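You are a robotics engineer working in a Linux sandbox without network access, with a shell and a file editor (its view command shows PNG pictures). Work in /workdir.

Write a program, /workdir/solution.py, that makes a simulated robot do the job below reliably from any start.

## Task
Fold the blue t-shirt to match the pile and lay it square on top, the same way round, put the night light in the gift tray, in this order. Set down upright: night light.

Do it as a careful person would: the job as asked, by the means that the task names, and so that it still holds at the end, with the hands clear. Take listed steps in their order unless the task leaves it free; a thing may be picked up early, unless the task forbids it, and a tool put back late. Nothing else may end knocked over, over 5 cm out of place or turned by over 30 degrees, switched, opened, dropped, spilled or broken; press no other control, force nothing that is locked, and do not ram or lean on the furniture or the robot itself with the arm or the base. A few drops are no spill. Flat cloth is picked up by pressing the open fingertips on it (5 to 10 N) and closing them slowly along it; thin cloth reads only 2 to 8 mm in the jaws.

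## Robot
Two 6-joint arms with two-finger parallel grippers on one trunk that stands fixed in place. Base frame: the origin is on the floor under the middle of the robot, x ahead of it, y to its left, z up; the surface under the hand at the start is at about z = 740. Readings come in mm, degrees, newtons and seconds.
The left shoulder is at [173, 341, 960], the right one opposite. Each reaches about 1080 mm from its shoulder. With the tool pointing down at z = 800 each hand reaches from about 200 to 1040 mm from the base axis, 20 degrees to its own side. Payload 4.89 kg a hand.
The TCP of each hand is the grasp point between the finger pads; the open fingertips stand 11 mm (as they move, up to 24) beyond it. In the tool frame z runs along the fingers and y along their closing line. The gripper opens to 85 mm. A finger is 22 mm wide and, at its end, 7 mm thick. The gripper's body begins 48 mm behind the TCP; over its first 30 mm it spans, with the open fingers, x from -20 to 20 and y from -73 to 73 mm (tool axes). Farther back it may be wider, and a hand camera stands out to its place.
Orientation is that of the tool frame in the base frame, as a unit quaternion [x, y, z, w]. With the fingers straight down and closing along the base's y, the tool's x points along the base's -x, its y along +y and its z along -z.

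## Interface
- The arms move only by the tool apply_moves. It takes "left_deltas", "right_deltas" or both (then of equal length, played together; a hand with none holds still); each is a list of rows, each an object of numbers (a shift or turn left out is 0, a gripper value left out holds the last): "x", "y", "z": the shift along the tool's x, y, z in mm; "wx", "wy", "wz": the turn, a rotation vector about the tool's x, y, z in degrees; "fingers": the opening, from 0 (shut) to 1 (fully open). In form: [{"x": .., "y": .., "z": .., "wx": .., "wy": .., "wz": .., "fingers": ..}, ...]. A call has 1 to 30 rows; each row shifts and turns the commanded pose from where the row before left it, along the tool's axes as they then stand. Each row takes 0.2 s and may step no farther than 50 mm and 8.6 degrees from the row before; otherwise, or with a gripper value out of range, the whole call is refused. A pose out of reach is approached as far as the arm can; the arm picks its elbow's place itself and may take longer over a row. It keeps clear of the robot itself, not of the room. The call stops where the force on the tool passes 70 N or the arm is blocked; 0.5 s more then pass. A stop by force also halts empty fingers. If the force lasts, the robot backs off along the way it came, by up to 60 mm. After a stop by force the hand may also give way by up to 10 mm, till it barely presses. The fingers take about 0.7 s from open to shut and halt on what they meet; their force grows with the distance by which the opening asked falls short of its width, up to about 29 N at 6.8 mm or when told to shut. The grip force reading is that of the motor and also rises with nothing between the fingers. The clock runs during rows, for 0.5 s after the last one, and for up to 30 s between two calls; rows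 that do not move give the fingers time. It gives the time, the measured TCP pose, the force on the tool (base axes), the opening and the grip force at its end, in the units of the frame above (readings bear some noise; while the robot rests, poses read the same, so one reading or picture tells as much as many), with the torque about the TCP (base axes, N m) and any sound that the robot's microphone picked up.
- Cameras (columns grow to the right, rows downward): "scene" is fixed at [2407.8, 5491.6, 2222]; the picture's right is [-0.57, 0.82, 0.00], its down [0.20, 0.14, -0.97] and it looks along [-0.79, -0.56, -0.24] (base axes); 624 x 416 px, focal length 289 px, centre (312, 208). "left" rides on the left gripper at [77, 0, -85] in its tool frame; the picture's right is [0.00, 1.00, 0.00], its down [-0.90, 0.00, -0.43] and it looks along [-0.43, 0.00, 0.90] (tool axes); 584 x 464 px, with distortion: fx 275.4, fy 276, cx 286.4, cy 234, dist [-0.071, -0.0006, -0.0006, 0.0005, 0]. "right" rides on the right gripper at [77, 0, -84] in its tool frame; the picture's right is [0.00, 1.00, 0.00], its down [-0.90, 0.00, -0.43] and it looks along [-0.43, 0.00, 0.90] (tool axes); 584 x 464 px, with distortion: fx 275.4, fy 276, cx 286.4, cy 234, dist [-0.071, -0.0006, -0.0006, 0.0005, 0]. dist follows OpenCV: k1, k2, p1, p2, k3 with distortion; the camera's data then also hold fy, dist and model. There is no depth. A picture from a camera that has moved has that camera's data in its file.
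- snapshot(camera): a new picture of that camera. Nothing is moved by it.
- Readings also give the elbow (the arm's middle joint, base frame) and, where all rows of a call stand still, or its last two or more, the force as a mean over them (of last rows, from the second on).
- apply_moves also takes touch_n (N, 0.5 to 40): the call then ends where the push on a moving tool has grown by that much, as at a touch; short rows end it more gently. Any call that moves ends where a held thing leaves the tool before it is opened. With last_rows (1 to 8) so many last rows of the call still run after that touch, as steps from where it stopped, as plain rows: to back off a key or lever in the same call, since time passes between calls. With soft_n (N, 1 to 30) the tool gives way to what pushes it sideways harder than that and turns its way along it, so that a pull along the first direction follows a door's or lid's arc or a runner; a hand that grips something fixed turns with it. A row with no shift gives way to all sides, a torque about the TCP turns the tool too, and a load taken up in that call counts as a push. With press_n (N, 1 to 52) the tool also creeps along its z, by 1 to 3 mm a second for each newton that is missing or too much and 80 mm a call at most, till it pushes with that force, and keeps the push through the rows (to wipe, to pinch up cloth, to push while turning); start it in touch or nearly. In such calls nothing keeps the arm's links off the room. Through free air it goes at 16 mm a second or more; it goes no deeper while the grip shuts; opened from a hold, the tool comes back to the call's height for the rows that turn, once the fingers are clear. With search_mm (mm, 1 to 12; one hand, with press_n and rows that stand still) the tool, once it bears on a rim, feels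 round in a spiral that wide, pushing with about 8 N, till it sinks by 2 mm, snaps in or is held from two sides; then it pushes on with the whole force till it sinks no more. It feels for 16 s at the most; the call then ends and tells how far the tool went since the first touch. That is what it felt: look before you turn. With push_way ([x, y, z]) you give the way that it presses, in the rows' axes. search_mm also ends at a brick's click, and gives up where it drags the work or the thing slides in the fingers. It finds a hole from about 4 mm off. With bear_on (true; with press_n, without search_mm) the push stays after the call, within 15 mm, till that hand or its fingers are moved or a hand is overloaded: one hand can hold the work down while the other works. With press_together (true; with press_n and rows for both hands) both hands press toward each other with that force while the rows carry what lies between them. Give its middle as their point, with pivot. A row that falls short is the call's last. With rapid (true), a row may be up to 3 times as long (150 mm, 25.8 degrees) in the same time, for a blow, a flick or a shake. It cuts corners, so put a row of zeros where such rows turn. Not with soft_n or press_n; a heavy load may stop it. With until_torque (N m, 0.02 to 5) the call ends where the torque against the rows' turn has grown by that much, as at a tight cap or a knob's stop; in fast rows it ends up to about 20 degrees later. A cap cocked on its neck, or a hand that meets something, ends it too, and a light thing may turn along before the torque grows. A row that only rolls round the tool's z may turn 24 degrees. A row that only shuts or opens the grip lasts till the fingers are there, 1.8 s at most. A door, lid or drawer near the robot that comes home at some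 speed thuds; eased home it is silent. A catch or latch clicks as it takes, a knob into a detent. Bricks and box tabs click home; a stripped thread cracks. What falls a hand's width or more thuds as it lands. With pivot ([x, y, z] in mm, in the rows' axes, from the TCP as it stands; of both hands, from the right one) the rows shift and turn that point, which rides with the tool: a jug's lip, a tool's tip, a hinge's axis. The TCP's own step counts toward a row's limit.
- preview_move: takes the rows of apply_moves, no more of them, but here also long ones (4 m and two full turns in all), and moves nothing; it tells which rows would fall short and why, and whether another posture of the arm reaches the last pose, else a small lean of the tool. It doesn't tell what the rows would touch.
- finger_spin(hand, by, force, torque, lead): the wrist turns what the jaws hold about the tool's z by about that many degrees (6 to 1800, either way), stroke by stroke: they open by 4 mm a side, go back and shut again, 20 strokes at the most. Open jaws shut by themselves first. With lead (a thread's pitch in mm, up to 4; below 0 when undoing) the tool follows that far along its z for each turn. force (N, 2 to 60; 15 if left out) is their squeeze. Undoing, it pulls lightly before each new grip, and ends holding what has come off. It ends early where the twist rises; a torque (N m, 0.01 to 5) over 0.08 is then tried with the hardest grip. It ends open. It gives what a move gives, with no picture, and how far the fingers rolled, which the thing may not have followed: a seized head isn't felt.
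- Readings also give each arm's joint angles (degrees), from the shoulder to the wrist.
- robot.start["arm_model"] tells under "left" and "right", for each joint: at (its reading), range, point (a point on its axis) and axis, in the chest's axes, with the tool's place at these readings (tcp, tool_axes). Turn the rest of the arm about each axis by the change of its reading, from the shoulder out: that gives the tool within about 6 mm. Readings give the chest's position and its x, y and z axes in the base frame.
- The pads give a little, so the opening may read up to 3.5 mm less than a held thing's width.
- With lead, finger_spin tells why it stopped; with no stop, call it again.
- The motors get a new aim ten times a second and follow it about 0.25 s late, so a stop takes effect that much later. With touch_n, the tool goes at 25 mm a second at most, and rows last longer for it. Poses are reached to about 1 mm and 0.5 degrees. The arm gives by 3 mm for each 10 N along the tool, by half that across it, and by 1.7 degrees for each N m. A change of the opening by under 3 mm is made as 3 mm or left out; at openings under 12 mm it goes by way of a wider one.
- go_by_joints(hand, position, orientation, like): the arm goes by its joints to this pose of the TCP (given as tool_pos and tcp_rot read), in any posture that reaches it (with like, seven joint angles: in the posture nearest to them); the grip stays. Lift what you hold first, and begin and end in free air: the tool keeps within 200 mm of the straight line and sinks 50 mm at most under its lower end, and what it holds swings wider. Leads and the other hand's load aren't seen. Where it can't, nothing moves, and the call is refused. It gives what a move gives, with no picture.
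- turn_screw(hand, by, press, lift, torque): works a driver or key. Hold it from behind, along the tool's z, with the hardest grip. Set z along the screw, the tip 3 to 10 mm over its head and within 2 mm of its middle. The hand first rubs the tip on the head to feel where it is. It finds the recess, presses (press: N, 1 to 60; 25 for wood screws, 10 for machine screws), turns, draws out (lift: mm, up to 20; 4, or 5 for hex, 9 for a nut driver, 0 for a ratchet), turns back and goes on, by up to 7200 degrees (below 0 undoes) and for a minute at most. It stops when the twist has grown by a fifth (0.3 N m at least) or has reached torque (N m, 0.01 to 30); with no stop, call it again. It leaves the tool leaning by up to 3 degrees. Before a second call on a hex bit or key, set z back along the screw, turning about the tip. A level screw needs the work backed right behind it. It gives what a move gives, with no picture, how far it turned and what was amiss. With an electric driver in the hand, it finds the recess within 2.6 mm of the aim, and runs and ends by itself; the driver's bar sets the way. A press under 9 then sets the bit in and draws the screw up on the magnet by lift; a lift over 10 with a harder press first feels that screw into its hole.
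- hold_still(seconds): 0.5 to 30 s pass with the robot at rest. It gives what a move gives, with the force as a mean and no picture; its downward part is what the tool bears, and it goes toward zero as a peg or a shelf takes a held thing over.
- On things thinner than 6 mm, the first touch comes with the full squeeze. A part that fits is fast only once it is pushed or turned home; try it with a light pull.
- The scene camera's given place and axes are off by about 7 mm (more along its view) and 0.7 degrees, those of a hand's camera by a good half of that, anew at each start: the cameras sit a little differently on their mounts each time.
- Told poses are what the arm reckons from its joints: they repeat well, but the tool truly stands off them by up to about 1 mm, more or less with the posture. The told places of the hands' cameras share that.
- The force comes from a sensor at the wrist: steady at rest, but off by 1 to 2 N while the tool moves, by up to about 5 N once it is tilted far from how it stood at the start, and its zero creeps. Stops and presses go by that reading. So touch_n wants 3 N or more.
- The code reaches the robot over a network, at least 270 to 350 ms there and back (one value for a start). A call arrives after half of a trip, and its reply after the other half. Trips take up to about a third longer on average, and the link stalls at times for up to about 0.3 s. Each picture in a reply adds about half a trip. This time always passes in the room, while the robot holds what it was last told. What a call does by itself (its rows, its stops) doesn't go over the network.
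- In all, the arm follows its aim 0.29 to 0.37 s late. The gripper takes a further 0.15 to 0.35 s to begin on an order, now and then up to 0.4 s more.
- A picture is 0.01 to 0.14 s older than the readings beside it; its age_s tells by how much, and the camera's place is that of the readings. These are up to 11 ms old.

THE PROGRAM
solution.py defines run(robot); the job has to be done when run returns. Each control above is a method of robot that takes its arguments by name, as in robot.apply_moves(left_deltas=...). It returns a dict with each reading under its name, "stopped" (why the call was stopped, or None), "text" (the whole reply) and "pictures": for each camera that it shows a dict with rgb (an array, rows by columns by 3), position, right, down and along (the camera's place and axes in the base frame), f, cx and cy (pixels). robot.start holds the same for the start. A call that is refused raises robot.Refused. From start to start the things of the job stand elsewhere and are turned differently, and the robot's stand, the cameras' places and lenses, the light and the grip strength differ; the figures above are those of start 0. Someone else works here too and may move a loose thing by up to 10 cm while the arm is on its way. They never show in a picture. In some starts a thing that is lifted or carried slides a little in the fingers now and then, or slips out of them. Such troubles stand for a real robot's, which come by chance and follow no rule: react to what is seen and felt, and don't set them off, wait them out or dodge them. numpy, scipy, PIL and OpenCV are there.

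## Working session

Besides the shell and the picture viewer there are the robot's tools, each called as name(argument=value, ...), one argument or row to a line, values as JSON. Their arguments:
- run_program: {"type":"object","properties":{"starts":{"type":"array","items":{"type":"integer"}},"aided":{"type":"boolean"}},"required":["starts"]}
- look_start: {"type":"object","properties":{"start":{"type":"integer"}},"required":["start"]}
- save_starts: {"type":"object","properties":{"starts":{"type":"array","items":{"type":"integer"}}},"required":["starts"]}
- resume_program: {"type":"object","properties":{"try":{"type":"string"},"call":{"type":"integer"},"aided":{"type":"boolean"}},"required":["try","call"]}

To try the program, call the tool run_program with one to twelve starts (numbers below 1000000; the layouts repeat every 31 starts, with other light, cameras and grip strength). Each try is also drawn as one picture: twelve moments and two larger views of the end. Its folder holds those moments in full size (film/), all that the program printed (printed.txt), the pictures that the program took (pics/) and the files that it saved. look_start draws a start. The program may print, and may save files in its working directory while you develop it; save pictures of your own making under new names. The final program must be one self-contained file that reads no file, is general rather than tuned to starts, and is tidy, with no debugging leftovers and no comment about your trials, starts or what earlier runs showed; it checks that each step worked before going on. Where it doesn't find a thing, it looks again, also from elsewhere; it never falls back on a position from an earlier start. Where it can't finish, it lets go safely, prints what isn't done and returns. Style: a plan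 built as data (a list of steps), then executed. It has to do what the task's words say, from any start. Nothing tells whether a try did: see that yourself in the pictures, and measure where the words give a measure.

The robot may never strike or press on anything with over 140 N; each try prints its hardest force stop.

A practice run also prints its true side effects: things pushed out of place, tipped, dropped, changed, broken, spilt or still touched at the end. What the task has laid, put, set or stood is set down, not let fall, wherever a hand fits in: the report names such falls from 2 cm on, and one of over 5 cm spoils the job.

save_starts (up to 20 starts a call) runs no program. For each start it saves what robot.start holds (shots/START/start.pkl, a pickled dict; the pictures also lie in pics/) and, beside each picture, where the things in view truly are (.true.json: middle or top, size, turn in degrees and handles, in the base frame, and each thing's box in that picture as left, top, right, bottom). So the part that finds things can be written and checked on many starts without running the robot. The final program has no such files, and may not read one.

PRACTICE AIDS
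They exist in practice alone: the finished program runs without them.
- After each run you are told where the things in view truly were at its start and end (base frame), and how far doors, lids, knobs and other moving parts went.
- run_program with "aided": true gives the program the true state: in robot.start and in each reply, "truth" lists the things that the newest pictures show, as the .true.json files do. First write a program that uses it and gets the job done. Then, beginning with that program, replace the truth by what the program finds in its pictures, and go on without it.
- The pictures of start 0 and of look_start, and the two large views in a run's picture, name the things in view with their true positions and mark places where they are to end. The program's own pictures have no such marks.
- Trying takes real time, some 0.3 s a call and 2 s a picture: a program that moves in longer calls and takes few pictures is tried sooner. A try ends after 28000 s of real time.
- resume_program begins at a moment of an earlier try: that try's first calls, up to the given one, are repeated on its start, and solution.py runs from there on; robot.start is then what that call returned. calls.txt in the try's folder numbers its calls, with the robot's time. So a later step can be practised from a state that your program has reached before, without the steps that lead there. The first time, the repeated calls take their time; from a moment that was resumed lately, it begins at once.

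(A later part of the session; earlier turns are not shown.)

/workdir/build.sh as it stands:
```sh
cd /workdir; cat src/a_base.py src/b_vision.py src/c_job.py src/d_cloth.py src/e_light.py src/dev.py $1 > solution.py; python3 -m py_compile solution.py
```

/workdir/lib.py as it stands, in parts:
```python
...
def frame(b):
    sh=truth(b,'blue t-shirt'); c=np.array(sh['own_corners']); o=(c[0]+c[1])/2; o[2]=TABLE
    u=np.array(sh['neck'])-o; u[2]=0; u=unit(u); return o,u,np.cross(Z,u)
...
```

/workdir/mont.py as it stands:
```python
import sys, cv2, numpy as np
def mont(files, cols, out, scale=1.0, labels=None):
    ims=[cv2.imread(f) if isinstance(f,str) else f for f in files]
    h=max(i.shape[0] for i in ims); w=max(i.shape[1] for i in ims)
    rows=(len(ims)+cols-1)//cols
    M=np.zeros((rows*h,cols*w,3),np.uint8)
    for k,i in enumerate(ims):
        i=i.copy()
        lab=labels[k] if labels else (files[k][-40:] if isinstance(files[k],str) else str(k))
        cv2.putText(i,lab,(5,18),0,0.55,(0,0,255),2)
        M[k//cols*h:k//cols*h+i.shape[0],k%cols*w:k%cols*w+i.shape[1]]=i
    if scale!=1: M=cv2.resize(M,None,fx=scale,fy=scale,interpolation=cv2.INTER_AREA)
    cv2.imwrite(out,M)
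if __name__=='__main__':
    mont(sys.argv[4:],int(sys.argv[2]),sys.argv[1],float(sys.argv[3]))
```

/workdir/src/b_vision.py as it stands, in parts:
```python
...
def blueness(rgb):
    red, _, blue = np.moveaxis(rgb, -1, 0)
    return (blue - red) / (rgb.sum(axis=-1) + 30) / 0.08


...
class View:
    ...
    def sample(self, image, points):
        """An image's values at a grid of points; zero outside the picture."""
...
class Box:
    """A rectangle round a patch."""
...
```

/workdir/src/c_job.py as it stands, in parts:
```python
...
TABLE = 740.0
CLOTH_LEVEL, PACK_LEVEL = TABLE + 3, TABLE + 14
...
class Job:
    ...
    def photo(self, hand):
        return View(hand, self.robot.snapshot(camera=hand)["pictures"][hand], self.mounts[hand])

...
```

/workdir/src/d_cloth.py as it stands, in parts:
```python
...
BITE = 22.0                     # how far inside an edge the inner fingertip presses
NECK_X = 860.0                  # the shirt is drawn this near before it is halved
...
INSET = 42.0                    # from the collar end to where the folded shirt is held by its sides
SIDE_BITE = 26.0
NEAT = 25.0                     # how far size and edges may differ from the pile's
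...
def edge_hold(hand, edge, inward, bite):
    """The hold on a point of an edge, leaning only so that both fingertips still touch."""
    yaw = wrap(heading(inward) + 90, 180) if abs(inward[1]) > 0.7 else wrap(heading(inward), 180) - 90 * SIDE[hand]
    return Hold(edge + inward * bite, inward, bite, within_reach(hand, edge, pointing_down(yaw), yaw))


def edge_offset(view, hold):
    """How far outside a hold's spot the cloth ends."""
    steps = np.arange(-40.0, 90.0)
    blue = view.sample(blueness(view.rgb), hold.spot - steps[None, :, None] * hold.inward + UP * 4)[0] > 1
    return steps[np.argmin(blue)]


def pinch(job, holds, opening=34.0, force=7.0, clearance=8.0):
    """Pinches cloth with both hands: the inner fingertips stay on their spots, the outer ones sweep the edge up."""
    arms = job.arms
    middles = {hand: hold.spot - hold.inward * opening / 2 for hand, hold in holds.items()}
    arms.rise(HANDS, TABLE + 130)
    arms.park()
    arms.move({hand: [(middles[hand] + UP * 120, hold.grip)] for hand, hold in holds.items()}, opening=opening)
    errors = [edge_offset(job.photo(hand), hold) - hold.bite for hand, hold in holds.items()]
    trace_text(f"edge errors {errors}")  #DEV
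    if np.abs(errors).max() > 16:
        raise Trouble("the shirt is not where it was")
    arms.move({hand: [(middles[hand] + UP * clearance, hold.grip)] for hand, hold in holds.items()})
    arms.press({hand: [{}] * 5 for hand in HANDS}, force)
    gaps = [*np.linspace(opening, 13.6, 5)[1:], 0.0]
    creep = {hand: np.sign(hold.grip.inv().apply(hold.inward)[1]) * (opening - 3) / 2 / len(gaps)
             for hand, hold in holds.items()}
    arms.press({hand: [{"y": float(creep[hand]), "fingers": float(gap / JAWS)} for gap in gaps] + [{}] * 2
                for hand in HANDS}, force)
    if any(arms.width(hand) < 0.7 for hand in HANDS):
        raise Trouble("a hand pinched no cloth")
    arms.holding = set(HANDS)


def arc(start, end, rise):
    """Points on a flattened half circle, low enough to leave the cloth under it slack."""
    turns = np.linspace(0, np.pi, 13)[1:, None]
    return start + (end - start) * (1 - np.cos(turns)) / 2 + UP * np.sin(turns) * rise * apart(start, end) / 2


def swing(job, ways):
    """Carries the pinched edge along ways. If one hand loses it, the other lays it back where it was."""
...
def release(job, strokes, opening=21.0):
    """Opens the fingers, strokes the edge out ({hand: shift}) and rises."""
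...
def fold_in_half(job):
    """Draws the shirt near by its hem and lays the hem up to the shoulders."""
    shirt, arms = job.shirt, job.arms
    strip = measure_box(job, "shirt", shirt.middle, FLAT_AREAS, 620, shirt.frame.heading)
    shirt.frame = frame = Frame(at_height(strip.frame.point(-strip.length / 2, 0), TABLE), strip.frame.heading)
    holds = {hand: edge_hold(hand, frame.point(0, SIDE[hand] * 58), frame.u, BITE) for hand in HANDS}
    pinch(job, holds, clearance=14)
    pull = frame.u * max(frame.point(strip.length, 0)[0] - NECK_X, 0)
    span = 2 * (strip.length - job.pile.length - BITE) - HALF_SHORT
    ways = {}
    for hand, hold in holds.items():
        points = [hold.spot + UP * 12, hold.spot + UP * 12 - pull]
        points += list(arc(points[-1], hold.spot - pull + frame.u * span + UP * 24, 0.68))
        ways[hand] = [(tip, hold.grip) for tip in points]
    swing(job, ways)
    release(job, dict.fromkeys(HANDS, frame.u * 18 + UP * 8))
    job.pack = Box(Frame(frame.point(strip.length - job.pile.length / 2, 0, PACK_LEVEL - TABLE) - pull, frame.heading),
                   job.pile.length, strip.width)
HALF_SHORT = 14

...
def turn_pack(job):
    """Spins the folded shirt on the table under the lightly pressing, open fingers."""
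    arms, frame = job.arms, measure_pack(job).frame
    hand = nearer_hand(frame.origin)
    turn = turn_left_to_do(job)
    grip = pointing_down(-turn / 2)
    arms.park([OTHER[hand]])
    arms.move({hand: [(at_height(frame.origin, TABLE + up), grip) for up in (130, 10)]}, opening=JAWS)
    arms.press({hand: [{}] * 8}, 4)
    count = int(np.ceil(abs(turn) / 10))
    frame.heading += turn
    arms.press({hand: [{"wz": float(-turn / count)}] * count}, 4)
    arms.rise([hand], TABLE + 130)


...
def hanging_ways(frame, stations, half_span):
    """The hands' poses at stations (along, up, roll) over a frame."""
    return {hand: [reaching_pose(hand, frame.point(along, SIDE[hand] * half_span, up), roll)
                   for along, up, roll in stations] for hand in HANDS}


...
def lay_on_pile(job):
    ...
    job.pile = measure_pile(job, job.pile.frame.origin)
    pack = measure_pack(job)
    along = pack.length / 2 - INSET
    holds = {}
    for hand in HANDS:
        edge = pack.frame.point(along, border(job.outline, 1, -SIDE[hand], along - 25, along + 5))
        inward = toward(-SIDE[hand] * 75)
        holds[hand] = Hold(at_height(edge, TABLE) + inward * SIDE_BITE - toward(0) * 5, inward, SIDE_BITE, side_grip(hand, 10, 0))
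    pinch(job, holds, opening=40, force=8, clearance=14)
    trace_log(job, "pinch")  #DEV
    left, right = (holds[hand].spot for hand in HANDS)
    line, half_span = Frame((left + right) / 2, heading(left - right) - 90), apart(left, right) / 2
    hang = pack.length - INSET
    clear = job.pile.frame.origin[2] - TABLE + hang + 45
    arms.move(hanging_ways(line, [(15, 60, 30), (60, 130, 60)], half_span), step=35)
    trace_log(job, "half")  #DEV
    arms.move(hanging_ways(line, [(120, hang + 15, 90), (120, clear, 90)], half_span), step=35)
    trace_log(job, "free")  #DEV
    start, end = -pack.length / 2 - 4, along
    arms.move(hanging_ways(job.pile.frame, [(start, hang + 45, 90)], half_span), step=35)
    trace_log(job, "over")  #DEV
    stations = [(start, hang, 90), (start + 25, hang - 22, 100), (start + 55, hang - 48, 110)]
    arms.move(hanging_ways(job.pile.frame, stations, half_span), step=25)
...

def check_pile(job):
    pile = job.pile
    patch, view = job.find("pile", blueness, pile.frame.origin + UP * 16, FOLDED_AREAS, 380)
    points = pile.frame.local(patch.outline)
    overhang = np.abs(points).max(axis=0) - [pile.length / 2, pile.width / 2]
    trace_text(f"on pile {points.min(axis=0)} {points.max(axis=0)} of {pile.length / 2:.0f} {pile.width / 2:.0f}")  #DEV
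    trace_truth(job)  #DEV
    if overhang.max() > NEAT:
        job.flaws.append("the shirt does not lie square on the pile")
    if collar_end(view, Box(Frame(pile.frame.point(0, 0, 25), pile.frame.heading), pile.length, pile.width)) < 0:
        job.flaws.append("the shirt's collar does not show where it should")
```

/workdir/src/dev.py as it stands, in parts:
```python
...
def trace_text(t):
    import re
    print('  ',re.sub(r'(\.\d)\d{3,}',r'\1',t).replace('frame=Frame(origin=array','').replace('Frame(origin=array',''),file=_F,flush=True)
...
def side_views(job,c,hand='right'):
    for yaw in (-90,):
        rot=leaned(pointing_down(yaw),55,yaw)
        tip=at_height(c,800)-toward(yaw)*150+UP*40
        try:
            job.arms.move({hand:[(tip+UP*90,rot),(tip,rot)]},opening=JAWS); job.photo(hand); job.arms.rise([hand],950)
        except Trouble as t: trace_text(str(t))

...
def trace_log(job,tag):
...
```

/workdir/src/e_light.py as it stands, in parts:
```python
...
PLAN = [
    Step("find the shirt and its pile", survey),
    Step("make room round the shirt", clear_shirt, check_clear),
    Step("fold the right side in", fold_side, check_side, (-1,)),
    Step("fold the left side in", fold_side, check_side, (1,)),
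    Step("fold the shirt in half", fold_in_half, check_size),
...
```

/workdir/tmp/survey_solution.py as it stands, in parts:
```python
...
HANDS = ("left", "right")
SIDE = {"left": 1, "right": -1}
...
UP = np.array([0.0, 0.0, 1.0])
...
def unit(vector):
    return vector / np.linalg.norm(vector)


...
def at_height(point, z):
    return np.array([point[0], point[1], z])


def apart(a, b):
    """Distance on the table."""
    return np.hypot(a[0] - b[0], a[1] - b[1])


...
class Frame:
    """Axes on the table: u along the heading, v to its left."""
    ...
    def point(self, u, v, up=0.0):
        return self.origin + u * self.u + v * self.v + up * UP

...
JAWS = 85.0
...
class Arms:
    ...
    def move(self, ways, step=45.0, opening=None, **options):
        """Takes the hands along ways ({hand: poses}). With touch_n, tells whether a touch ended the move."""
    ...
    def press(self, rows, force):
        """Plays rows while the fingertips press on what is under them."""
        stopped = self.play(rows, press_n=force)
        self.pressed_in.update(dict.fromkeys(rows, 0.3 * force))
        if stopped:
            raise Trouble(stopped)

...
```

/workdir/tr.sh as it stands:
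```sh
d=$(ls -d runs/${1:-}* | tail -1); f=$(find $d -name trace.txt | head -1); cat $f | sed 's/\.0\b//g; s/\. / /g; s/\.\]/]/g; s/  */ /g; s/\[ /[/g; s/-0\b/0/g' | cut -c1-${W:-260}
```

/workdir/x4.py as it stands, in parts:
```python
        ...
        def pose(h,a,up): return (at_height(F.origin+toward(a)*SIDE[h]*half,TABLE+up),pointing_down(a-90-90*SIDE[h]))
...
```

View /workdir/tmp/m1.png

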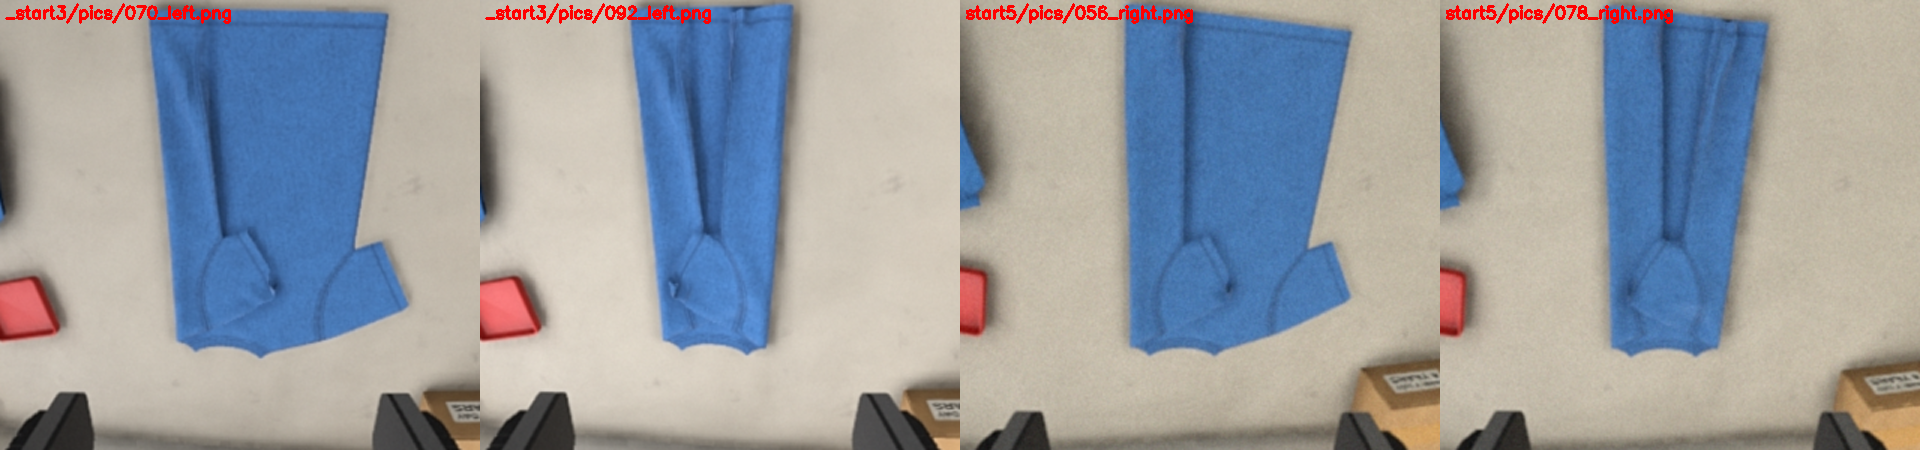

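```bash
cd /workdir; python3 - <<'E'
s=open('src/d_cloth.py').read()
a=s.index('def edge_offset('); b=s.index('def pinch(')
s=s[:a]+'''def edge_offset(view, spot, outward):
    """How far outside a spot the cloth ends."""
    steps = np.arange(-40.0, 90.0)
    blue = view.sample(blueness(view.rgb), at_height(spot, TABLE + 4) + steps[None, :, None] * outward)[0] > 1
    return steps[np.argmin(blue)]


'''+s[b:]
s=s.replace("edge_offset(job.photo(hand), hold) - hold.bite","edge_offset(job.photo(hand), hold.spot, -hold.inward) - hold.bite")
s=s.replace("arms.press({hand: [{}] * 5 for hand in HANDS}, force)","arms.press({hand: [{}] * 10 for hand in HANDS}, force)")
a=s.index('    holds = {hand: edge_hold(hand, frame.point(0, SIDE[hand] * 58)'); b=s.index('HALF_SHORT = 14')
s=s[:a]+'''    holds = {hand: edge_hold(hand, frame.point(0, SIDE[hand] * HEM_V), frame.u, BITE) for hand in HANDS}
    pinch(job, holds, clearance=12)
    pull = max(frame.point(strip.length, 0)[0] - NECK_X, 0)
    span = 2 * (strip.length - job.pile.length - BITE) - HALF_SHORT
    points = [frame.point(BITE, 0, 12), frame.point(BITE - pull, 0, 12)]
    points += list(arc(points[-1], frame.point(BITE - pull + span, 0, 24), 0.68))

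    def ways(points, aside):
        return {hand: [(point + frame.v * (SIDE[hand] * (HEM_V + HEM_SPREAD) + aside), holds[hand].grip) for point in points]
                for hand in HANDS}

    swing(job, ways(points[:8], 0))
    views = {hand: job.photo(hand) for hand in HANDS}
    edges = [np.median([edge_offset(views[hand], frame.point(strip.length - pull - back, SIDE[hand] * 90), SIDE[hand] * frame.v)
                        for back in (45, 60, 75)]) for hand in HANDS]
    aside = np.clip((edges[0] - edges[1]) / 2, -25, 25)
    trace_text(f"shoulder edges {edges}")  #DEV
    swing(job, ways(points[8:], aside))
    release(job, dict.fromkeys(HANDS, frame.u * HEM_STROKE + UP * HEM_LIFT))
    job.pack = Box(Frame(frame.point(strip.length - job.pile.length / 2 - pull, aside, PACK_LEVEL - TABLE), frame.heading),
                   job.pile.length, strip.width)
HEM_V, HEM_SPREAD, HEM_STROKE, HEM_LIFT = 64, 2, 18, 8
'''+s[b:]
s=s.replace('''    arms.move({hand: [(at_height(frame.origin, TABLE + up), grip) for up in (130, 10)]}, opening=JAWS)
    arms.press({hand: [{}] * 8}, 4)''','''    arms.move({hand: [(at_height(frame.origin, TABLE + up), grip) for up in (130, 4)]}, opening=JAWS)
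    arms.press({hand: [{}] * 12}, 7)''').replace("* count}, 4)","* count}, 7)")
s=s.replace("SIDE_BITE = 26.0","SIDE_BITE = 30.0").replace("pinch(job, holds, opening=40, force=8, clearance=14)","pinch(job, holds, opening=SIDE_BITE + 14, force=8, clearance=12)")
a=s.index('    arms.move(hanging_ways(line, [(15, 60, 30)'); b=s.index('def check_pile(')
s=s[:a]+'''    arms.move(hanging_ways(line, [(15, 60, 30), (60, 130, 60), (120, hang + 15, 90), (120, clear, 90)], half_span), step=35)
    trace_log(job, "free")  #DEV
    half_span = draw_taut(job)
    trace_log(job, "taut")  #DEV
    start, end = -pack.length / 2 - 4, along
    stations = [(start, hang + 45, 90), (start, hang, 90), (start + 25, hang - 22, 100), (start + 55, hang - 48, 110),
                ((start + end) / 2 + 35, hang / 2 - 10, 135), (end - 4, 34, 180)]
    arms.move(hanging_ways(job.pile.frame, stations[:1], half_span), step=35)
    arms.move(hanging_ways(job.pile.frame, stations[1:], half_span), step=25)
    trace_log(job, "low")  #DEV
    half_span = draw_taut(job)
    arms.move(hanging_ways(job.pile.frame, [(end, LAY_UP, 180)], half_span), step=25)
    trace_log(job, "down")  #DEV
    release(job, {hand: job.pile.frame.v * SIDE[hand] * LAY_STROKE + UP * LAY_LIFT for hand in HANDS}, opening=LAY_OPEN)
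LAY_UP, LAY_STROKE, LAY_LIFT, LAY_OPEN = 18, 35, 0, 18


def draw_taut(job):
    """Moves the hands apart till the cloth between them pulls. Gives half their distance then."""
    arms = job.arms
    poses = {hand: arms.pose(hand) for hand in HANDS}
    line = unit(poses["left"][0] - poses["right"][0])
    arms.move({hand: [(tip + line * SIDE[hand] * 20, grip)] for hand, (tip, grip) in poses.items()}, step=1.5, touch_n=3)
    trace_text(f'taut {apart(poses["left"][0], poses["right"][0]):.0f} {apart(arms.pose("left")[0], arms.pose("right")[0]):.0f}')  #DEV
    return apart(arms.pose("left")[0], arms.pose("right")[0]) / 2 - 1


'''+s[b:]
open('src/d_cloth.py','w').write(s)
E
cat > x5.py <<'E'
PLAN[:]=PLAN[:7]
PHOTOS=HANDS
_cp=check_pile
def _chk(job): _cp(job); side_views(job,job.pile.frame.origin)
PLAN[-1].check=_chk
ATTEMPTS=2
_run=run
def run(robot):
    global HEM_V, HEM_SPREAD, HEM_STROKE, HEM_LIFT, LAY_UP, LAY_STROKE, LAY_LIFT, LAY_OPEN, SIDE_BITE, LOGCAMS
    LOGCAMS=('left','right','scene')
    key=int(robot.start['left_tool_pos'][0])
    v={383:0,620:1,526:2,704:3,642:4,394:5}; v=v.get(min(v,key=lambda k:abs(k-key)))
    HEM_V, HEM_SPREAD, HEM_STROKE, HEM_LIFT=[(64,2,18,8),(78,3,18,8),(64,2,34,-6)][v%3]
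    LAY_UP, LAY_STROKE, LAY_LIFT, LAY_OPEN=[(18,35,0,18),(16,40,-6,16)][v//3]
    trace_text(f'variant {v}')
    _run(robot)
E
bash build.sh; python3 dry2.py 3 12; bash build.sh x5.py
```

```text
3 Done.
     gap 36 t 279 calls 106 cpu 17 {'left': array([-156.,  107.]), 'right': array([-119.,  127.])}
12 Done.
     gap 36 t 281 calls 104 cpu 13 {'left': array([-141.,   86.]), 'right': array([-132.,  117.])}
```

run_program(
  starts=[0,2,3,4,7,8],
  aided=true,
)

```text
start 0: the program ran to its end; ended at 91 s after 48 calls; force stops 0; side effects: none; picture: runs/021_start0/film.png
truly, at the start (base frame, mm): blue t-shirt middle [727.0, 82.0, 742.0], its own corners (two of the hem, then the upper outer ends) [[469.0, -103.0, 742.0], [466.0, 262.0, 743.0], [852.0, 357.0, 743.0], [856.0, -191.0, 743.0]], the middle of its top edge [951.0, 84.0, 742.0], 100% lying open; night light middle [779.0, 488.0, 768.0], turned -94.0 degrees; works tray top [816.0, -315.0, 744.0], turned -102.0 degrees; folded blue t-shirt middle [588.0, -352.0, 771.0], turned -92.0 degrees; folded blue t-shirt middle [585.0, -362.0, 750.0], turned -95.0 degrees
truly, at the end (base frame, mm): blue t-shirt middle [727.0, 82.0, 742.0], its own corners (two of the hem, then the upper outer ends) [[469.0, -103.0, 742.0], [466.0, 262.0, 743.0], [852.0, 357.0, 743.0], [856.0, -191.0, 743.0]], the middle of its top edge [951.0, 84.0, 742.0], 100% lying open; night light middle [779.0, 488.0, 768.0], turned -94.0 degrees; works tray top [816.0, -315.0, 744.0], turned -102.0 degrees; folded blue t-shirt middle [588.0, -352.0, 771.0], turned -92.0 degrees; folded blue t-shirt middle [585.0, -362.0, 750.0], turned -95.0 degrees
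make room round the shirt: the night light is not to be seen
make room round the shirt: the night light is not to be seen
Not done: make room round the shirt (the night light is not to be seen); fold the right side in; fold the left side in; fold the shirt in half; turn the folded shirt round; lay the shirt on the pile

start 2: the program ran to its end; ended at 279 s after 145 calls; force stops 0; side effects: none; picture: runs/021_start2/film.png
truly, at the start (base frame, mm): blue t-shirt middle [685.0, 33.0, 742.0], its own corners (two of the hem, then the upper outer ends) [[429.0, -155.0, 742.0], [422.0, 210.0, 742.0], [806.0, 310.0, 743.0], [818.0, -239.0, 743.0]], the middle of its top edge [909.0, 38.0, 742.0], 100% lying open; night light middle [786.0, 386.0, 768.0], turned -89.0 degrees; works tray top [848.0, -423.0, 744.0], turned -58.0 degrees; folded blue t-shirt middle [579.0, -359.0, 771.0], turned -78.0 degrees; gift tray middle [848.0, -423.0, 751.0], turned -58.0 degrees
truly, at the end (base frame, mm): blue t-shirt middle [564.0, -399.0, 800.0], its own corners (two of the hem, then the upper outer ends) [[664.0, -346.0, 797.0], [691.0, -386.0, 804.0], [527.0, -382.0, 789.0], [584.0, -440.0, 814.0]], the middle of its top edge [600.0, -450.0, 827.0], 26% lying open; works tray top [848.0, -423.0, 744.0], turned -58.0 degrees; folded blue t-shirt middle [579.0, -359.0, 771.0], turned -78.0 degrees; folded blue t-shirt middle [581.0, -360.0, 750.0], turned -81.0 degrees
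Not done: the shirt does not lie square on the pile

start 3: the program ran to its end; ended at 292 s after 156 calls; force stops 0; side effects: none; picture: runs/021_start3/film.png
truly, at the start (base frame, mm): blue t-shirt middle [750.0, 48.0, 742.0], its own corners (two of the hem, then the upper outer ends) [[482.0, -121.0, 742.0], [500.0, 243.0, 742.0], [890.0, 316.0, 743.0], [863.0, -232.0, 743.0]], the middle of its top edge [974.0, 37.0, 742.0], 100% lying open; night light middle [707.0, 368.0, 768.0], turned 87.0 degrees; works tray top [910.0, -342.0, 744.0], turned -80.0 degrees; folded blue t-shirt middle [637.0, -393.0, 771.0], turned -101.0 degrees; folded blue t-shirt middle [633.0, -406.0, 750.0], turned -104.0 degrees
truly, at the end (base frame, mm): blue t-shirt middle [623.0, -371.0, 803.0], its own corners (two of the hem, then the upper outer ends) [[761.0, -372.0, 797.0], [724.0, -420.0, 792.0], [593.0, -335.0, 807.0], [580.0, -382.0, 798.0]], the middle of its top edge [694.0, -399.0, 789.0], 25% lying open; night light middle [714.0, 499.0, 768.0], turned 87.0 degrees; works tray top [910.0, -342.0, 744.0], turned -80.0 degrees; folded blue t-shirt middle [637.0, -393.0, 771.0], turned -101.0 degrees; folded blue t-shirt middle [633.0, -406.0, 750.0], turned -104.0 degrees
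Done.

start 4: the program ran to its end; ended at 272 s after 145 calls; force stops 0; side effects: none; picture: runs/021_start4/film.png
truly, at the start (base frame, mm): blue t-shirt middle [734.0, 32.0, 742.0], its own corners (two of the hem, then the upper outer ends) [[482.0, -160.0, 742.0], [467.0, 204.0, 742.0], [850.0, 311.0, 743.0], [872.0, -237.0, 743.0]], the middle of its top edge [958.0, 41.0, 742.0], 100% lying open; night light middle [689.0, 375.0, 768.0], turned 62.0 degrees; works tray top [928.0, -358.0, 744.0], turned -86.0 degrees; folded blue t-shirt middle [644.0, -423.0, 771.0], turned -87.0 degrees; folded blue t-shirt middle [643.0, -430.0, 750.0], turned -90.0 degrees; gift tray middle [928.0, -358.0, 751.0], turned -86.0 degrees
truly, at the end (base frame, mm): blue t-shirt middle [624.0, -402.0, 800.0], its own corners (two of the hem, then the upper outer ends) [[762.0, -373.0, 799.0], [757.0, -447.0, 794.0], [636.0, -359.0, 806.0], [607.0, -445.0, 810.0]], the middle of its top edge [663.0, -349.0, 811.0], 27% lying open; works tray top [928.0, -358.0, 744.0], turned -86.0 degrees; folded blue t-shirt middle [644.0, -423.0, 771.0], turned -87.0 degrees; folded blue t-shirt middle [643.0, -430.0, 750.0], turned -90.0 degrees
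Not done: the shirt's collar does not show where it should

start 7: the program ran to its end; ended at 285 s after 156 calls; force stops 0; side effects: none; picture: runs/021_start7/film.png
truly, at the start (base frame, mm): blue t-shirt middle [679.0, 41.0, 742.0], its own corners (two of the hem, then the upper outer ends) [[430.0, -156.0, 742.0], [409.0, 208.0, 742.0], [790.0, 323.0, 743.0], [821.0, -225.0, 743.0]], the middle of its top edge [903.0, 54.0, 742.0], 100% lying open; night light middle [782.0, 382.0, 768.0], turned -63.0 degrees; works tray top [892.0, -349.0, 744.0], turned -95.0 degrees; folded blue t-shirt middle [600.0, -375.0, 771.0], turned -88.0 degrees; folded blue t-shirt middle [598.0, -383.0, 750.0], turned -91.0 degrees; gift tray middle [892.0, -349.0, 751.0], turned -95.0 degrees
truly, at the end (base frame, mm): blue t-shirt middle [592.0, -378.0, 796.0], its own corners (two of the hem, then the upper outer ends) [[719.0, -351.0, 797.0], [709.0, -406.0, 799.0], [580.0, -342.0, 786.0], [585.0, -430.0, 804.0]], the middle of its top edge [691.0, -371.0, 796.0], 27% lying open; works tray top [892.0, -349.0, 744.0], turned -95.0 degrees; folded blue t-shirt middle [600.0, -375.0, 771.0], turned -88.0 degrees; folded blue t-shirt middle [598.0, -383.0, 750.0], turned -91.0 degrees
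Done.

start 8: the program ran to its end; ended at 286 s after 145 calls; force stops 0; side effects: none; picture: runs/021_start8/film.png
truly, at the start (base frame, mm): blue t-shirt middle [771.0, 20.0, 742.0], its own corners (two of the hem, then the upper outer ends) [[517.0, -171.0, 742.0], [505.0, 194.0, 742.0], [889.0, 299.0, 743.0], [907.0, -250.0, 743.0]], the middle of its top edge [995.0, 28.0, 742.0], 100% lying open; night light middle [833.0, 391.0, 768.0], turned -78.0 degrees; works tray top [903.0, -353.0, 744.0], turned -109.0 degrees; folded blue t-shirt middle [642.0, -418.0, 771.0], turned -92.0 degrees; folded blue t-shirt middle [639.0, -428.0, 750.0], turned -95.0 degrees; gift tray middle [903.0, -353.0, 751.0], turned -109.0 degrees
truly, at the end (base frame, mm): blue t-shirt middle [641.0, -410.0, 795.0], its own corners (two of the hem, then the upper outer ends) [[773.0, -369.0, 796.0], [768.0, -433.0, 798.0], [630.0, -355.0, 790.0], [640.0, -456.0, 794.0]], the middle of its top edge [747.0, -401.0, 787.0], 27% lying open; night light middle [833.0, 391.0, 768.0], turned -78.0 degrees; works tray top [903.0, -353.0, 744.0], turned -109.0 degrees; folded blue t-shirt middle [652.0, -400.0, 771.0], turned -87.0 degrees; folded blue t-shirt middle [650.0, -408.0, 750.0], turned -90.0 degrees
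Done.
```

```bash
cd /workdir; cat > ends.py <<'E'
"""montage of named stage pictures: python3 ends.py RUNPREFIX -> last look pictures"""
import sys,glob,cv2,re
from mont import mont
ims=[];lab=[]
back=[int(a) for a in sys.argv[2:]] or [-1]
for d in sorted(glob.glob('runs/%s*'%sys.argv[1])):
    fs=[f for f in sorted(glob.glob(d+'/pics/*.png')) if 'scene' not in f]
    for b in back:
        i=cv2.imread(fs[b]); ims.append(cv2.resize(i[20:274,130:450],(440,350),interpolation=cv2.INTER_CUBIC)); lab.append(d.split('_')[-1]+' '+fs[b].split('/')[-1])
mont(ims,4,'tmp/m1.png',1,labels=lab)
E
for s in 2 3 4 7 8; do echo "##### $s"; W=400 bash tr.sh 021_start$s | grep "variant\|shoulder edges\|side at\|shirt Box\|taut [0-9]\|hem \[\|pinch<lay.*press\|on pile\|edge err" | uniq | cut -c1-170; done; python3 ends.py 021 -2 -1
```

```text
##### 2
 variant 1
 edge errors [6, 1]
 side at [-103, -102, -100, -97, -96]
 edge errors [7, 2]
 side at [102, 101, 100, 99, 95]
 shirt Box(([668.2, 33.5, 743 ]), heading=1.5), length=498.8, width=201.7) fill 0.93
 edge errors [-4, -2]
 shoulder edges [-1, 6]
 folded shirt Box(([750.1, 29.9, 754 ]), heading=2.5), length=244.7, width=206.3) fill 0.95
 folded shirt Box(([750 , 29.8, 754 ]), heading=2.5), length=244.8, width=206.3) fill 0.95
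 folded shirt Box(([752.9, 33.4, 754 ]), heading=175.6), length=245.5, width=202.8) fill 0.96
 folded shirt Box(([752.9, 33 , 754 ]), heading=175.6), length=245.8, width=202.8) fill 0.95
 edge errors [-2, -1]
 221 r 578 pinch<lay_on_pile | L [678 130 743] F[1 2 6] w44.4 g2 | R [663 -50 744] F[-2 -1 8] w44.4 g1 {'press_n': 8} 
 223.4 r 602 pinch<lay_on_pile | L [683 110 747] F[0 2 7] w4.8 g7 | R [668 -30 747] F[-2 -1 7] w6.8 g11 {'press_n': 8} 
 pinch hem [-44 27 -5] [-38 -47 -1] sleeves [73 67 8] [78 -53 7] neck [-21 -1 -5]
 free hem [-39 16 13] [-36 -36 -3] sleeves [-18 -7 -158] [2 -76 -83] neck [-30 -101 -68]
 taut 142 179
 taut hem [-33 30 12] [-29 -43 -5] sleeves [-13 -25 -160] [5 -92 -83] neck [-30 -118 -70]
 low hem [13 24 12] [12 -42 12] sleeves [-136 -14 -19] [-91 -80 5] neck [-76 -92 20]
 taut 179 187
 down hem [15 28 15] [19 -47 11] sleeves [-134 -11 -3] [-88 -79 19] neck [-74 -92 31]
 on pile [-136.7 -140.8] [127.3 100.7] of 120 109
##### 3
 variant 2
 edge errors [1, 1]
 side at [-105, -104, -99, -96, -95]
 edge errors [2, 4]
 side at [95, 95, 97, 98, 97]
 shirt Box(([733.3, 48 , 743 ]), heading=-1.2), length=495.1, width=195.3) fill 0.94
 edge errors [-2, 0]
 shoulder edges [3, 0]
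 folded shirt Box(([745.4, 47.7, 754 ]), heading=0.5), length=241.1, width=194.2) fill 0.95
 folded shirt Box(([745.5, 47.9, 754 ]), heading=0.7), length=241.3, width=194.3) fill 0.95
 folded shirt Box(([748., 44., 754]), heading=-177.2), length=242.5, width=194.4) fill 0.94
 folded shirt Box(([747.4, 43.8, 754 ]), heading=-177.4), length=243.9, width=194.3) fill 0.94
 edge errors [1, -3]
 237.4 r 582 pinch<lay_on_pile | L [660 128 743] F[-1 0 7] w44.8 g1 | R [669 -47 743] F[0 -1 7] w44 g2 {'press_n': 8} 
 239.8 r 607 pinch<lay_on_pile | L [666 108 747] F[0 2 8] w6.4 g14 | R [675 -27 747] F[0 -2 8] w4.8 g11 {'press_n': 8} 
 pinch hem [-39 31 -3] [-41 -28 0] sleeves [71 60 12] [73 -37 7] neck [-32 5 -5]
 free hem [1 8 11] [-49 -51 -11] sleeves [5 54 -120] [-29 7 -156] neck [-25 -14 -38]
 taut 134 167
 taut hem [-4 27 17] [-47 -71 -11] sleeves [8 66 -119] [-25 17 -155] neck [-12 -1 -40]
 low hem [35 43 5] [11 -19 5] sleeves [-131 49 -2] [-138 2 -9] neck [-19 8 -9]
 taut 165 169
 down hem [38 47 5] [15 -21 3] sleeves [-130 50 14] [-134 1 4] neck [-17 9 -5]
 on pile [-126.6 -99.4] [123.3 128.8] of 119 108
##### 4
 variant 3
 edge errors [2, 0]
 side at [-104, -103, -101, -99, -99]
 edge errors [4, 1]
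 side at [113, 108, 106, 106, 104]
 shirt Box(([717.8, 35.3, 743 ]), heading=2.5), length=496.8, width=213) fill 0.93
 edge errors [-2, -2]
 shoulder edges [8, 6]
 folded shirt Box(([744.3, 37.1, 754 ]), heading=3.2), length=240.9, width=209.9) fill 0.95
 folded shirt Box(([744.3, 36.9, 754 ]), heading=3.1), length=241, width=210.5) fill 0.95
 folded shirt Box(([745 , 35.5, 754 ]), heading=177.3), length=245.1, width=207.5) fill 0.95
 folded shirt Box(([745.2, 35.7, 754 ]), heading=177.5), length=245.5, width=207.7) fill 0.95
 edge errors [-1, -2]
 217.8 r 555 pinch<lay_on_pile | L [666 132 743] F[-1 2 8] w44.3 g1 | R [659 -55 744] F[-2 -2 8] w45.1 g1 {'press_n': 8} 
 220.1 r 575 pinch<lay_on_pile | L [671 112 747] F[0 3 6] w5.9 g16 | R [664 -35 747] F[-1 -4 8] w6.8 g3 {'press_n': 8} 
 pinch hem [-40 34 -3] [-39 -33 -1] sleeves [74 63 5] [76 -39 9] neck [-27 7 -5]
 free hem [-15 21 17] [-54 -68 -10] sleeves [2 73 -88] [-55 13 -135] neck [-29 86 -57]
 taut 147 175
 taut hem [-7 35 23] [-51 -92 -5] sleeves [4 77 -88] [-57 18 -132] neck [-29 97 -58]
 low hem [38 42 5] [29 -31 -5] sleeves [-85 65 -2] [-121 -19 1] neck [-55 72 8]
 taut 173 181
 down hem [39 47 6] [32 -35 -1] sleeves [-84 65 13] [-117 -20 18] neck [-54 73 19]
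 on pile [-138.6 -101.1] [123.5 131.6] of 120 108
##### 7
 variant 4
 edge errors [3, 0]
 side at [-106, -103, -99, -98, -98]
 edge errors [3, 2]
 side at [103, 103, 104, 105, 104]
 shirt Box(([661.5, 40.1, 743 ]), heading=4.5), length=501.1, width=203.8) fill 0.94
 edge errors [-6, -3]
 shoulder edges [14, -2]
 folded shirt Box(([749.4, 53.4, 754 ]), heading=5.3), length=249.3, width=208.3) fill 0.94
 folded shirt Box(([749.3, 53.1, 754 ]), heading=5.4), length=249.5, width=208.2) fill 0.94
 folded shirt Box(([751.6, 52.2, 754 ]), heading=176.4), length=248, width=203.1) fill 0.95
 folded shirt Box(([751.2, 52.1, 754 ]), heading=176.2), length=249.1, width=203.4) fill 0.94
 edge errors [-3, 1]
 231.2 r 573 pinch<lay_on_pile | L [674 147 742] F[0 2 9] w44.8 g1 | R [660 -34 743] F[0 -2 6] w44.5 g2 {'press_n': 8} 
 233.7 r 596 pinch<lay_on_pile | L [679 127 746] F[0 2 7] w6.1 g10 | R [666 -14 747] F[0 -1 7] w4.6 g31 {'press_n': 8} 
 pinch hem [-44 24 2] [-35 -36 -1] sleeves [74 56 9] [85 -41 9] neck [-19 6 -4]
 free hem [-26 13 17] [-21 -34 14] sleeves [7 49 -82] [10 -50 -91] neck [-60 7 -8]
 taut 141 159
 taut hem [-28 21 20] [-19 -43 18] sleeves [8 47 -80] [11 -53 -89] neck [-46 5 3]
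 low hem [23 27 7] [21 -38 6] sleeves [-100 36 -23] [-99 -54 -5] neck [1 5 -1]
 taut 157 167
 down hem [31 35 9] [24 -43 6] sleeves [-102 36 -6] [-98 -53 13] neck [8 6 3]
 on pile [-111 -106.6] [126.4 108.2] of 120 108
##### 8
 variant 5
 edge errors [5, 0]
 side at [-103, -103, -98, -96, -95]
 edge errors [7, 2]
 side at [103, 101, 99, 100, 97]
 shirt Box(([755.4, 20.7, 743 ]), heading=2.5), length=497.4, width=203.7) fill 0.92
 edge errors [-3, -2]
 shoulder edges [-1, 5]
 folded shirt Box(([744.4, 15.9, 754 ]), heading=3), length=245.9, width=201.5) fill 0.94
 folded shirt Box(([744.3, 16 , 754 ]), heading=2.8), length=245.9, width=201.5) fill 0.94
 folded shirt Box(([745.5, 13.7, 754 ]), heading=177.3), length=247, width=198.6) fill 0.94
 folded shirt Box(([745.6, 13.6, 754 ]), heading=177.2), length=247.2, width=198.6) fill 0.94
 edge errors [-3, -1]
 227.9 r 563 pinch<lay_on_pile | L [666 105 743] F[-1 1 8] w44.4 g1 | R [657 -72 744] F[-1 -1 7] w44.8 g0 {'press_n': 8} 
 230.3 r 588 pinch<lay_on_pile | L [672 86 747] F[1 2 8] w6.8 g9 | R [663 -53 747] F[0 -3 6] w6.4 g13 {'press_n': 8} 
 pinch hem [-41 26 -5] [-42 -31 -2] sleeves [82 57 10] [80 -37 3] neck [-22 5 -5]
 free hem [-27 17 16] [-24 -16 3] sleeves [3 61 -88] [6 -40 -91] neck [-52 -3 -19]
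 taut 139 162
 taut hem [-14 28 30] [-21 -32 13] sleeves [4 55 -89] [4 -47 -89] neck [-42 1 3]
 low hem [39 30 9] [17 -26 5] sleeves [-98 48 -21] [-95 -52 -17] neck [6 -10 -1]
 taut 160 165
 down hem [42 33 9] [23 -36 6] sleeves [-99 48 -3] [-96 -53 1] neck [13 -6 -6]
 on pile [-110.9 -93.1] [136.8 122 ] of 120 108
```

View /workdir/tmp/m1.png

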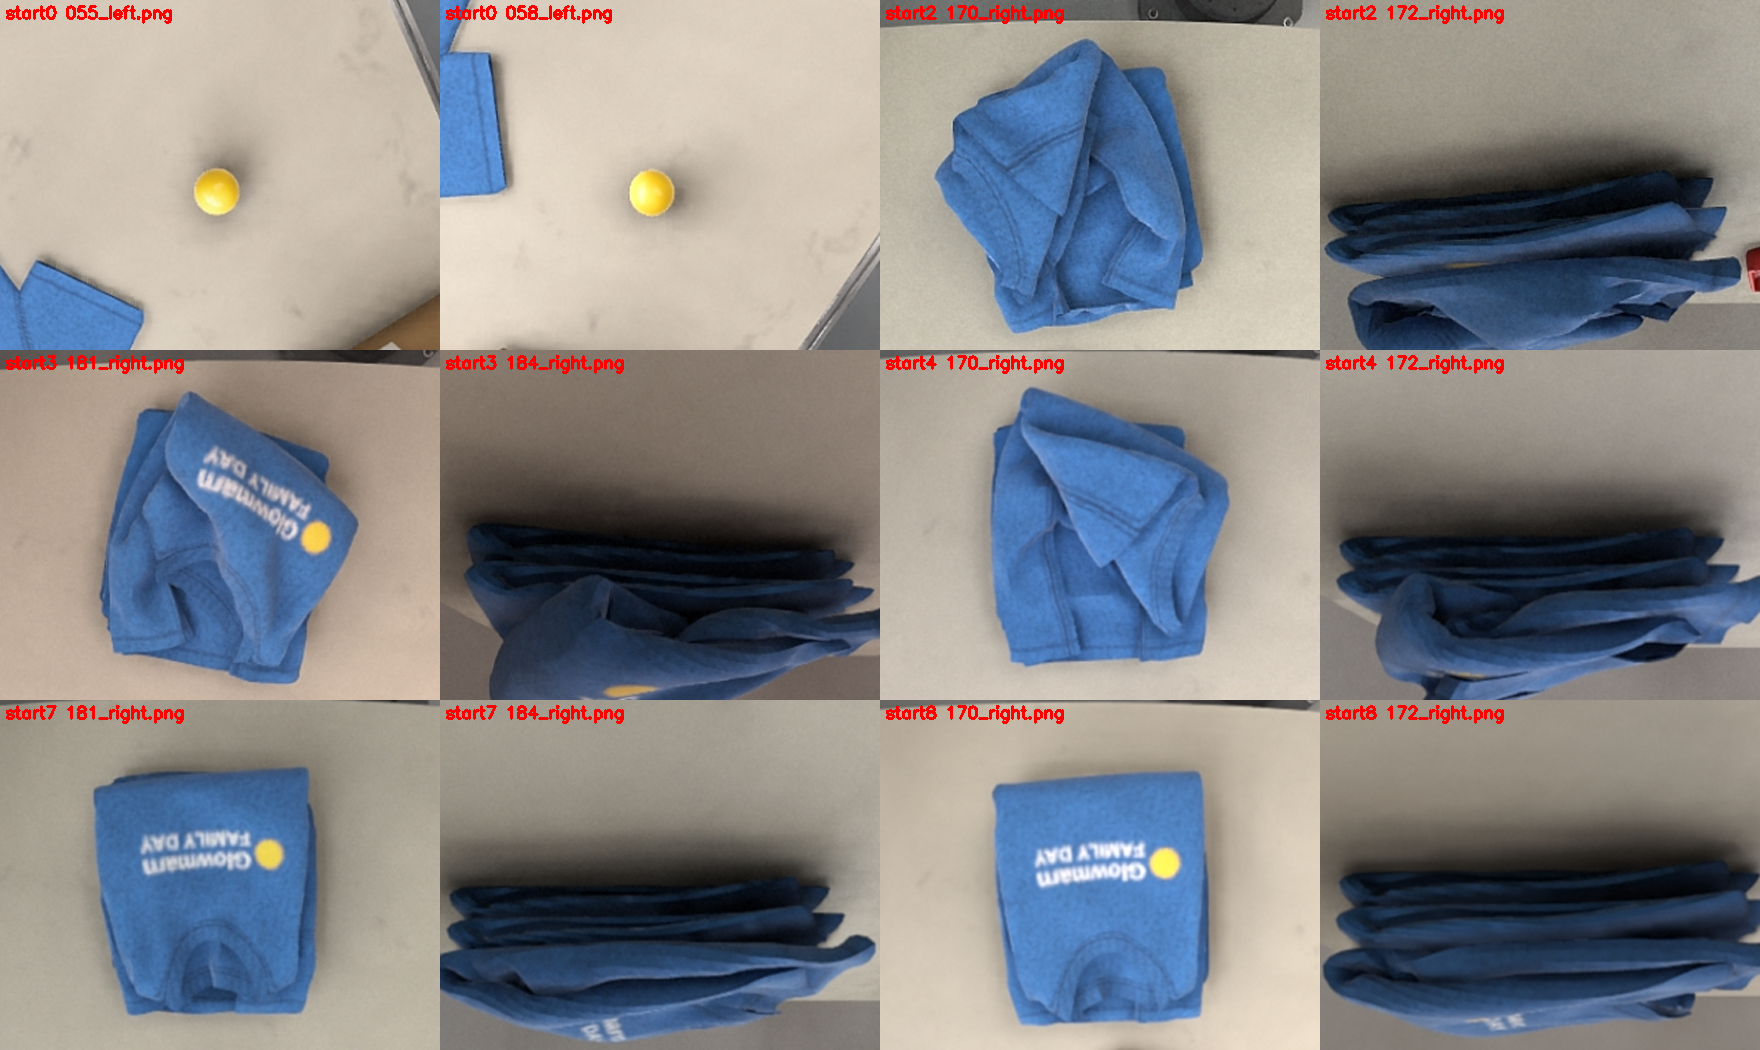

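```bash
cd /workdir; ls runs/021_start4/pics/*.png | tail -32 | xargs -n1 basename | tr '\n' ' '; python3 - <<'E'
from mont import mont
import cv2,glob
ims=[];lab=[]
for s in (2,4,7):
    fs=sorted(glob.glob(f'runs/021_start{s}/pics/*.png'))
    k=[i for i,f in enumerate(fs) if 'scene' in f][1]
    for j,box in ((k-5,(130,20,450,274)),(k-2,(100,130,480,430)),(k-1,(100,130,480,430))):
        i=cv2.imread(fs[j]); ims.append(cv2.resize(i[box[1]:box[3],box[0]:box[2]],(530,420),interpolation=cv2.INTER_CUBIC)); lab.append(f'{s} '+fs[j].split('/')[-1])
mont(ims,3,'tmp/m1.png',1,labels=lab)
E
```

```text
103_right.png 106_left.png 107_right.png 111_left.png 113_left.png 121_left.png 125_right.png 127_right.png 130_left.png 134_left.png 135_right.png 140_left.png 141_right.png 142_scene.png 144_left.png 145_right.png 146_scene.png 148_left.png 149_right.png 150_scene.png 153_left.png 154_right.png 155_scene.png 158_left.png 159_right.png 160_scene.png 161_left.png 162_right.png 165_left.png 166_right.png 170_right.png 172_right.png 
```

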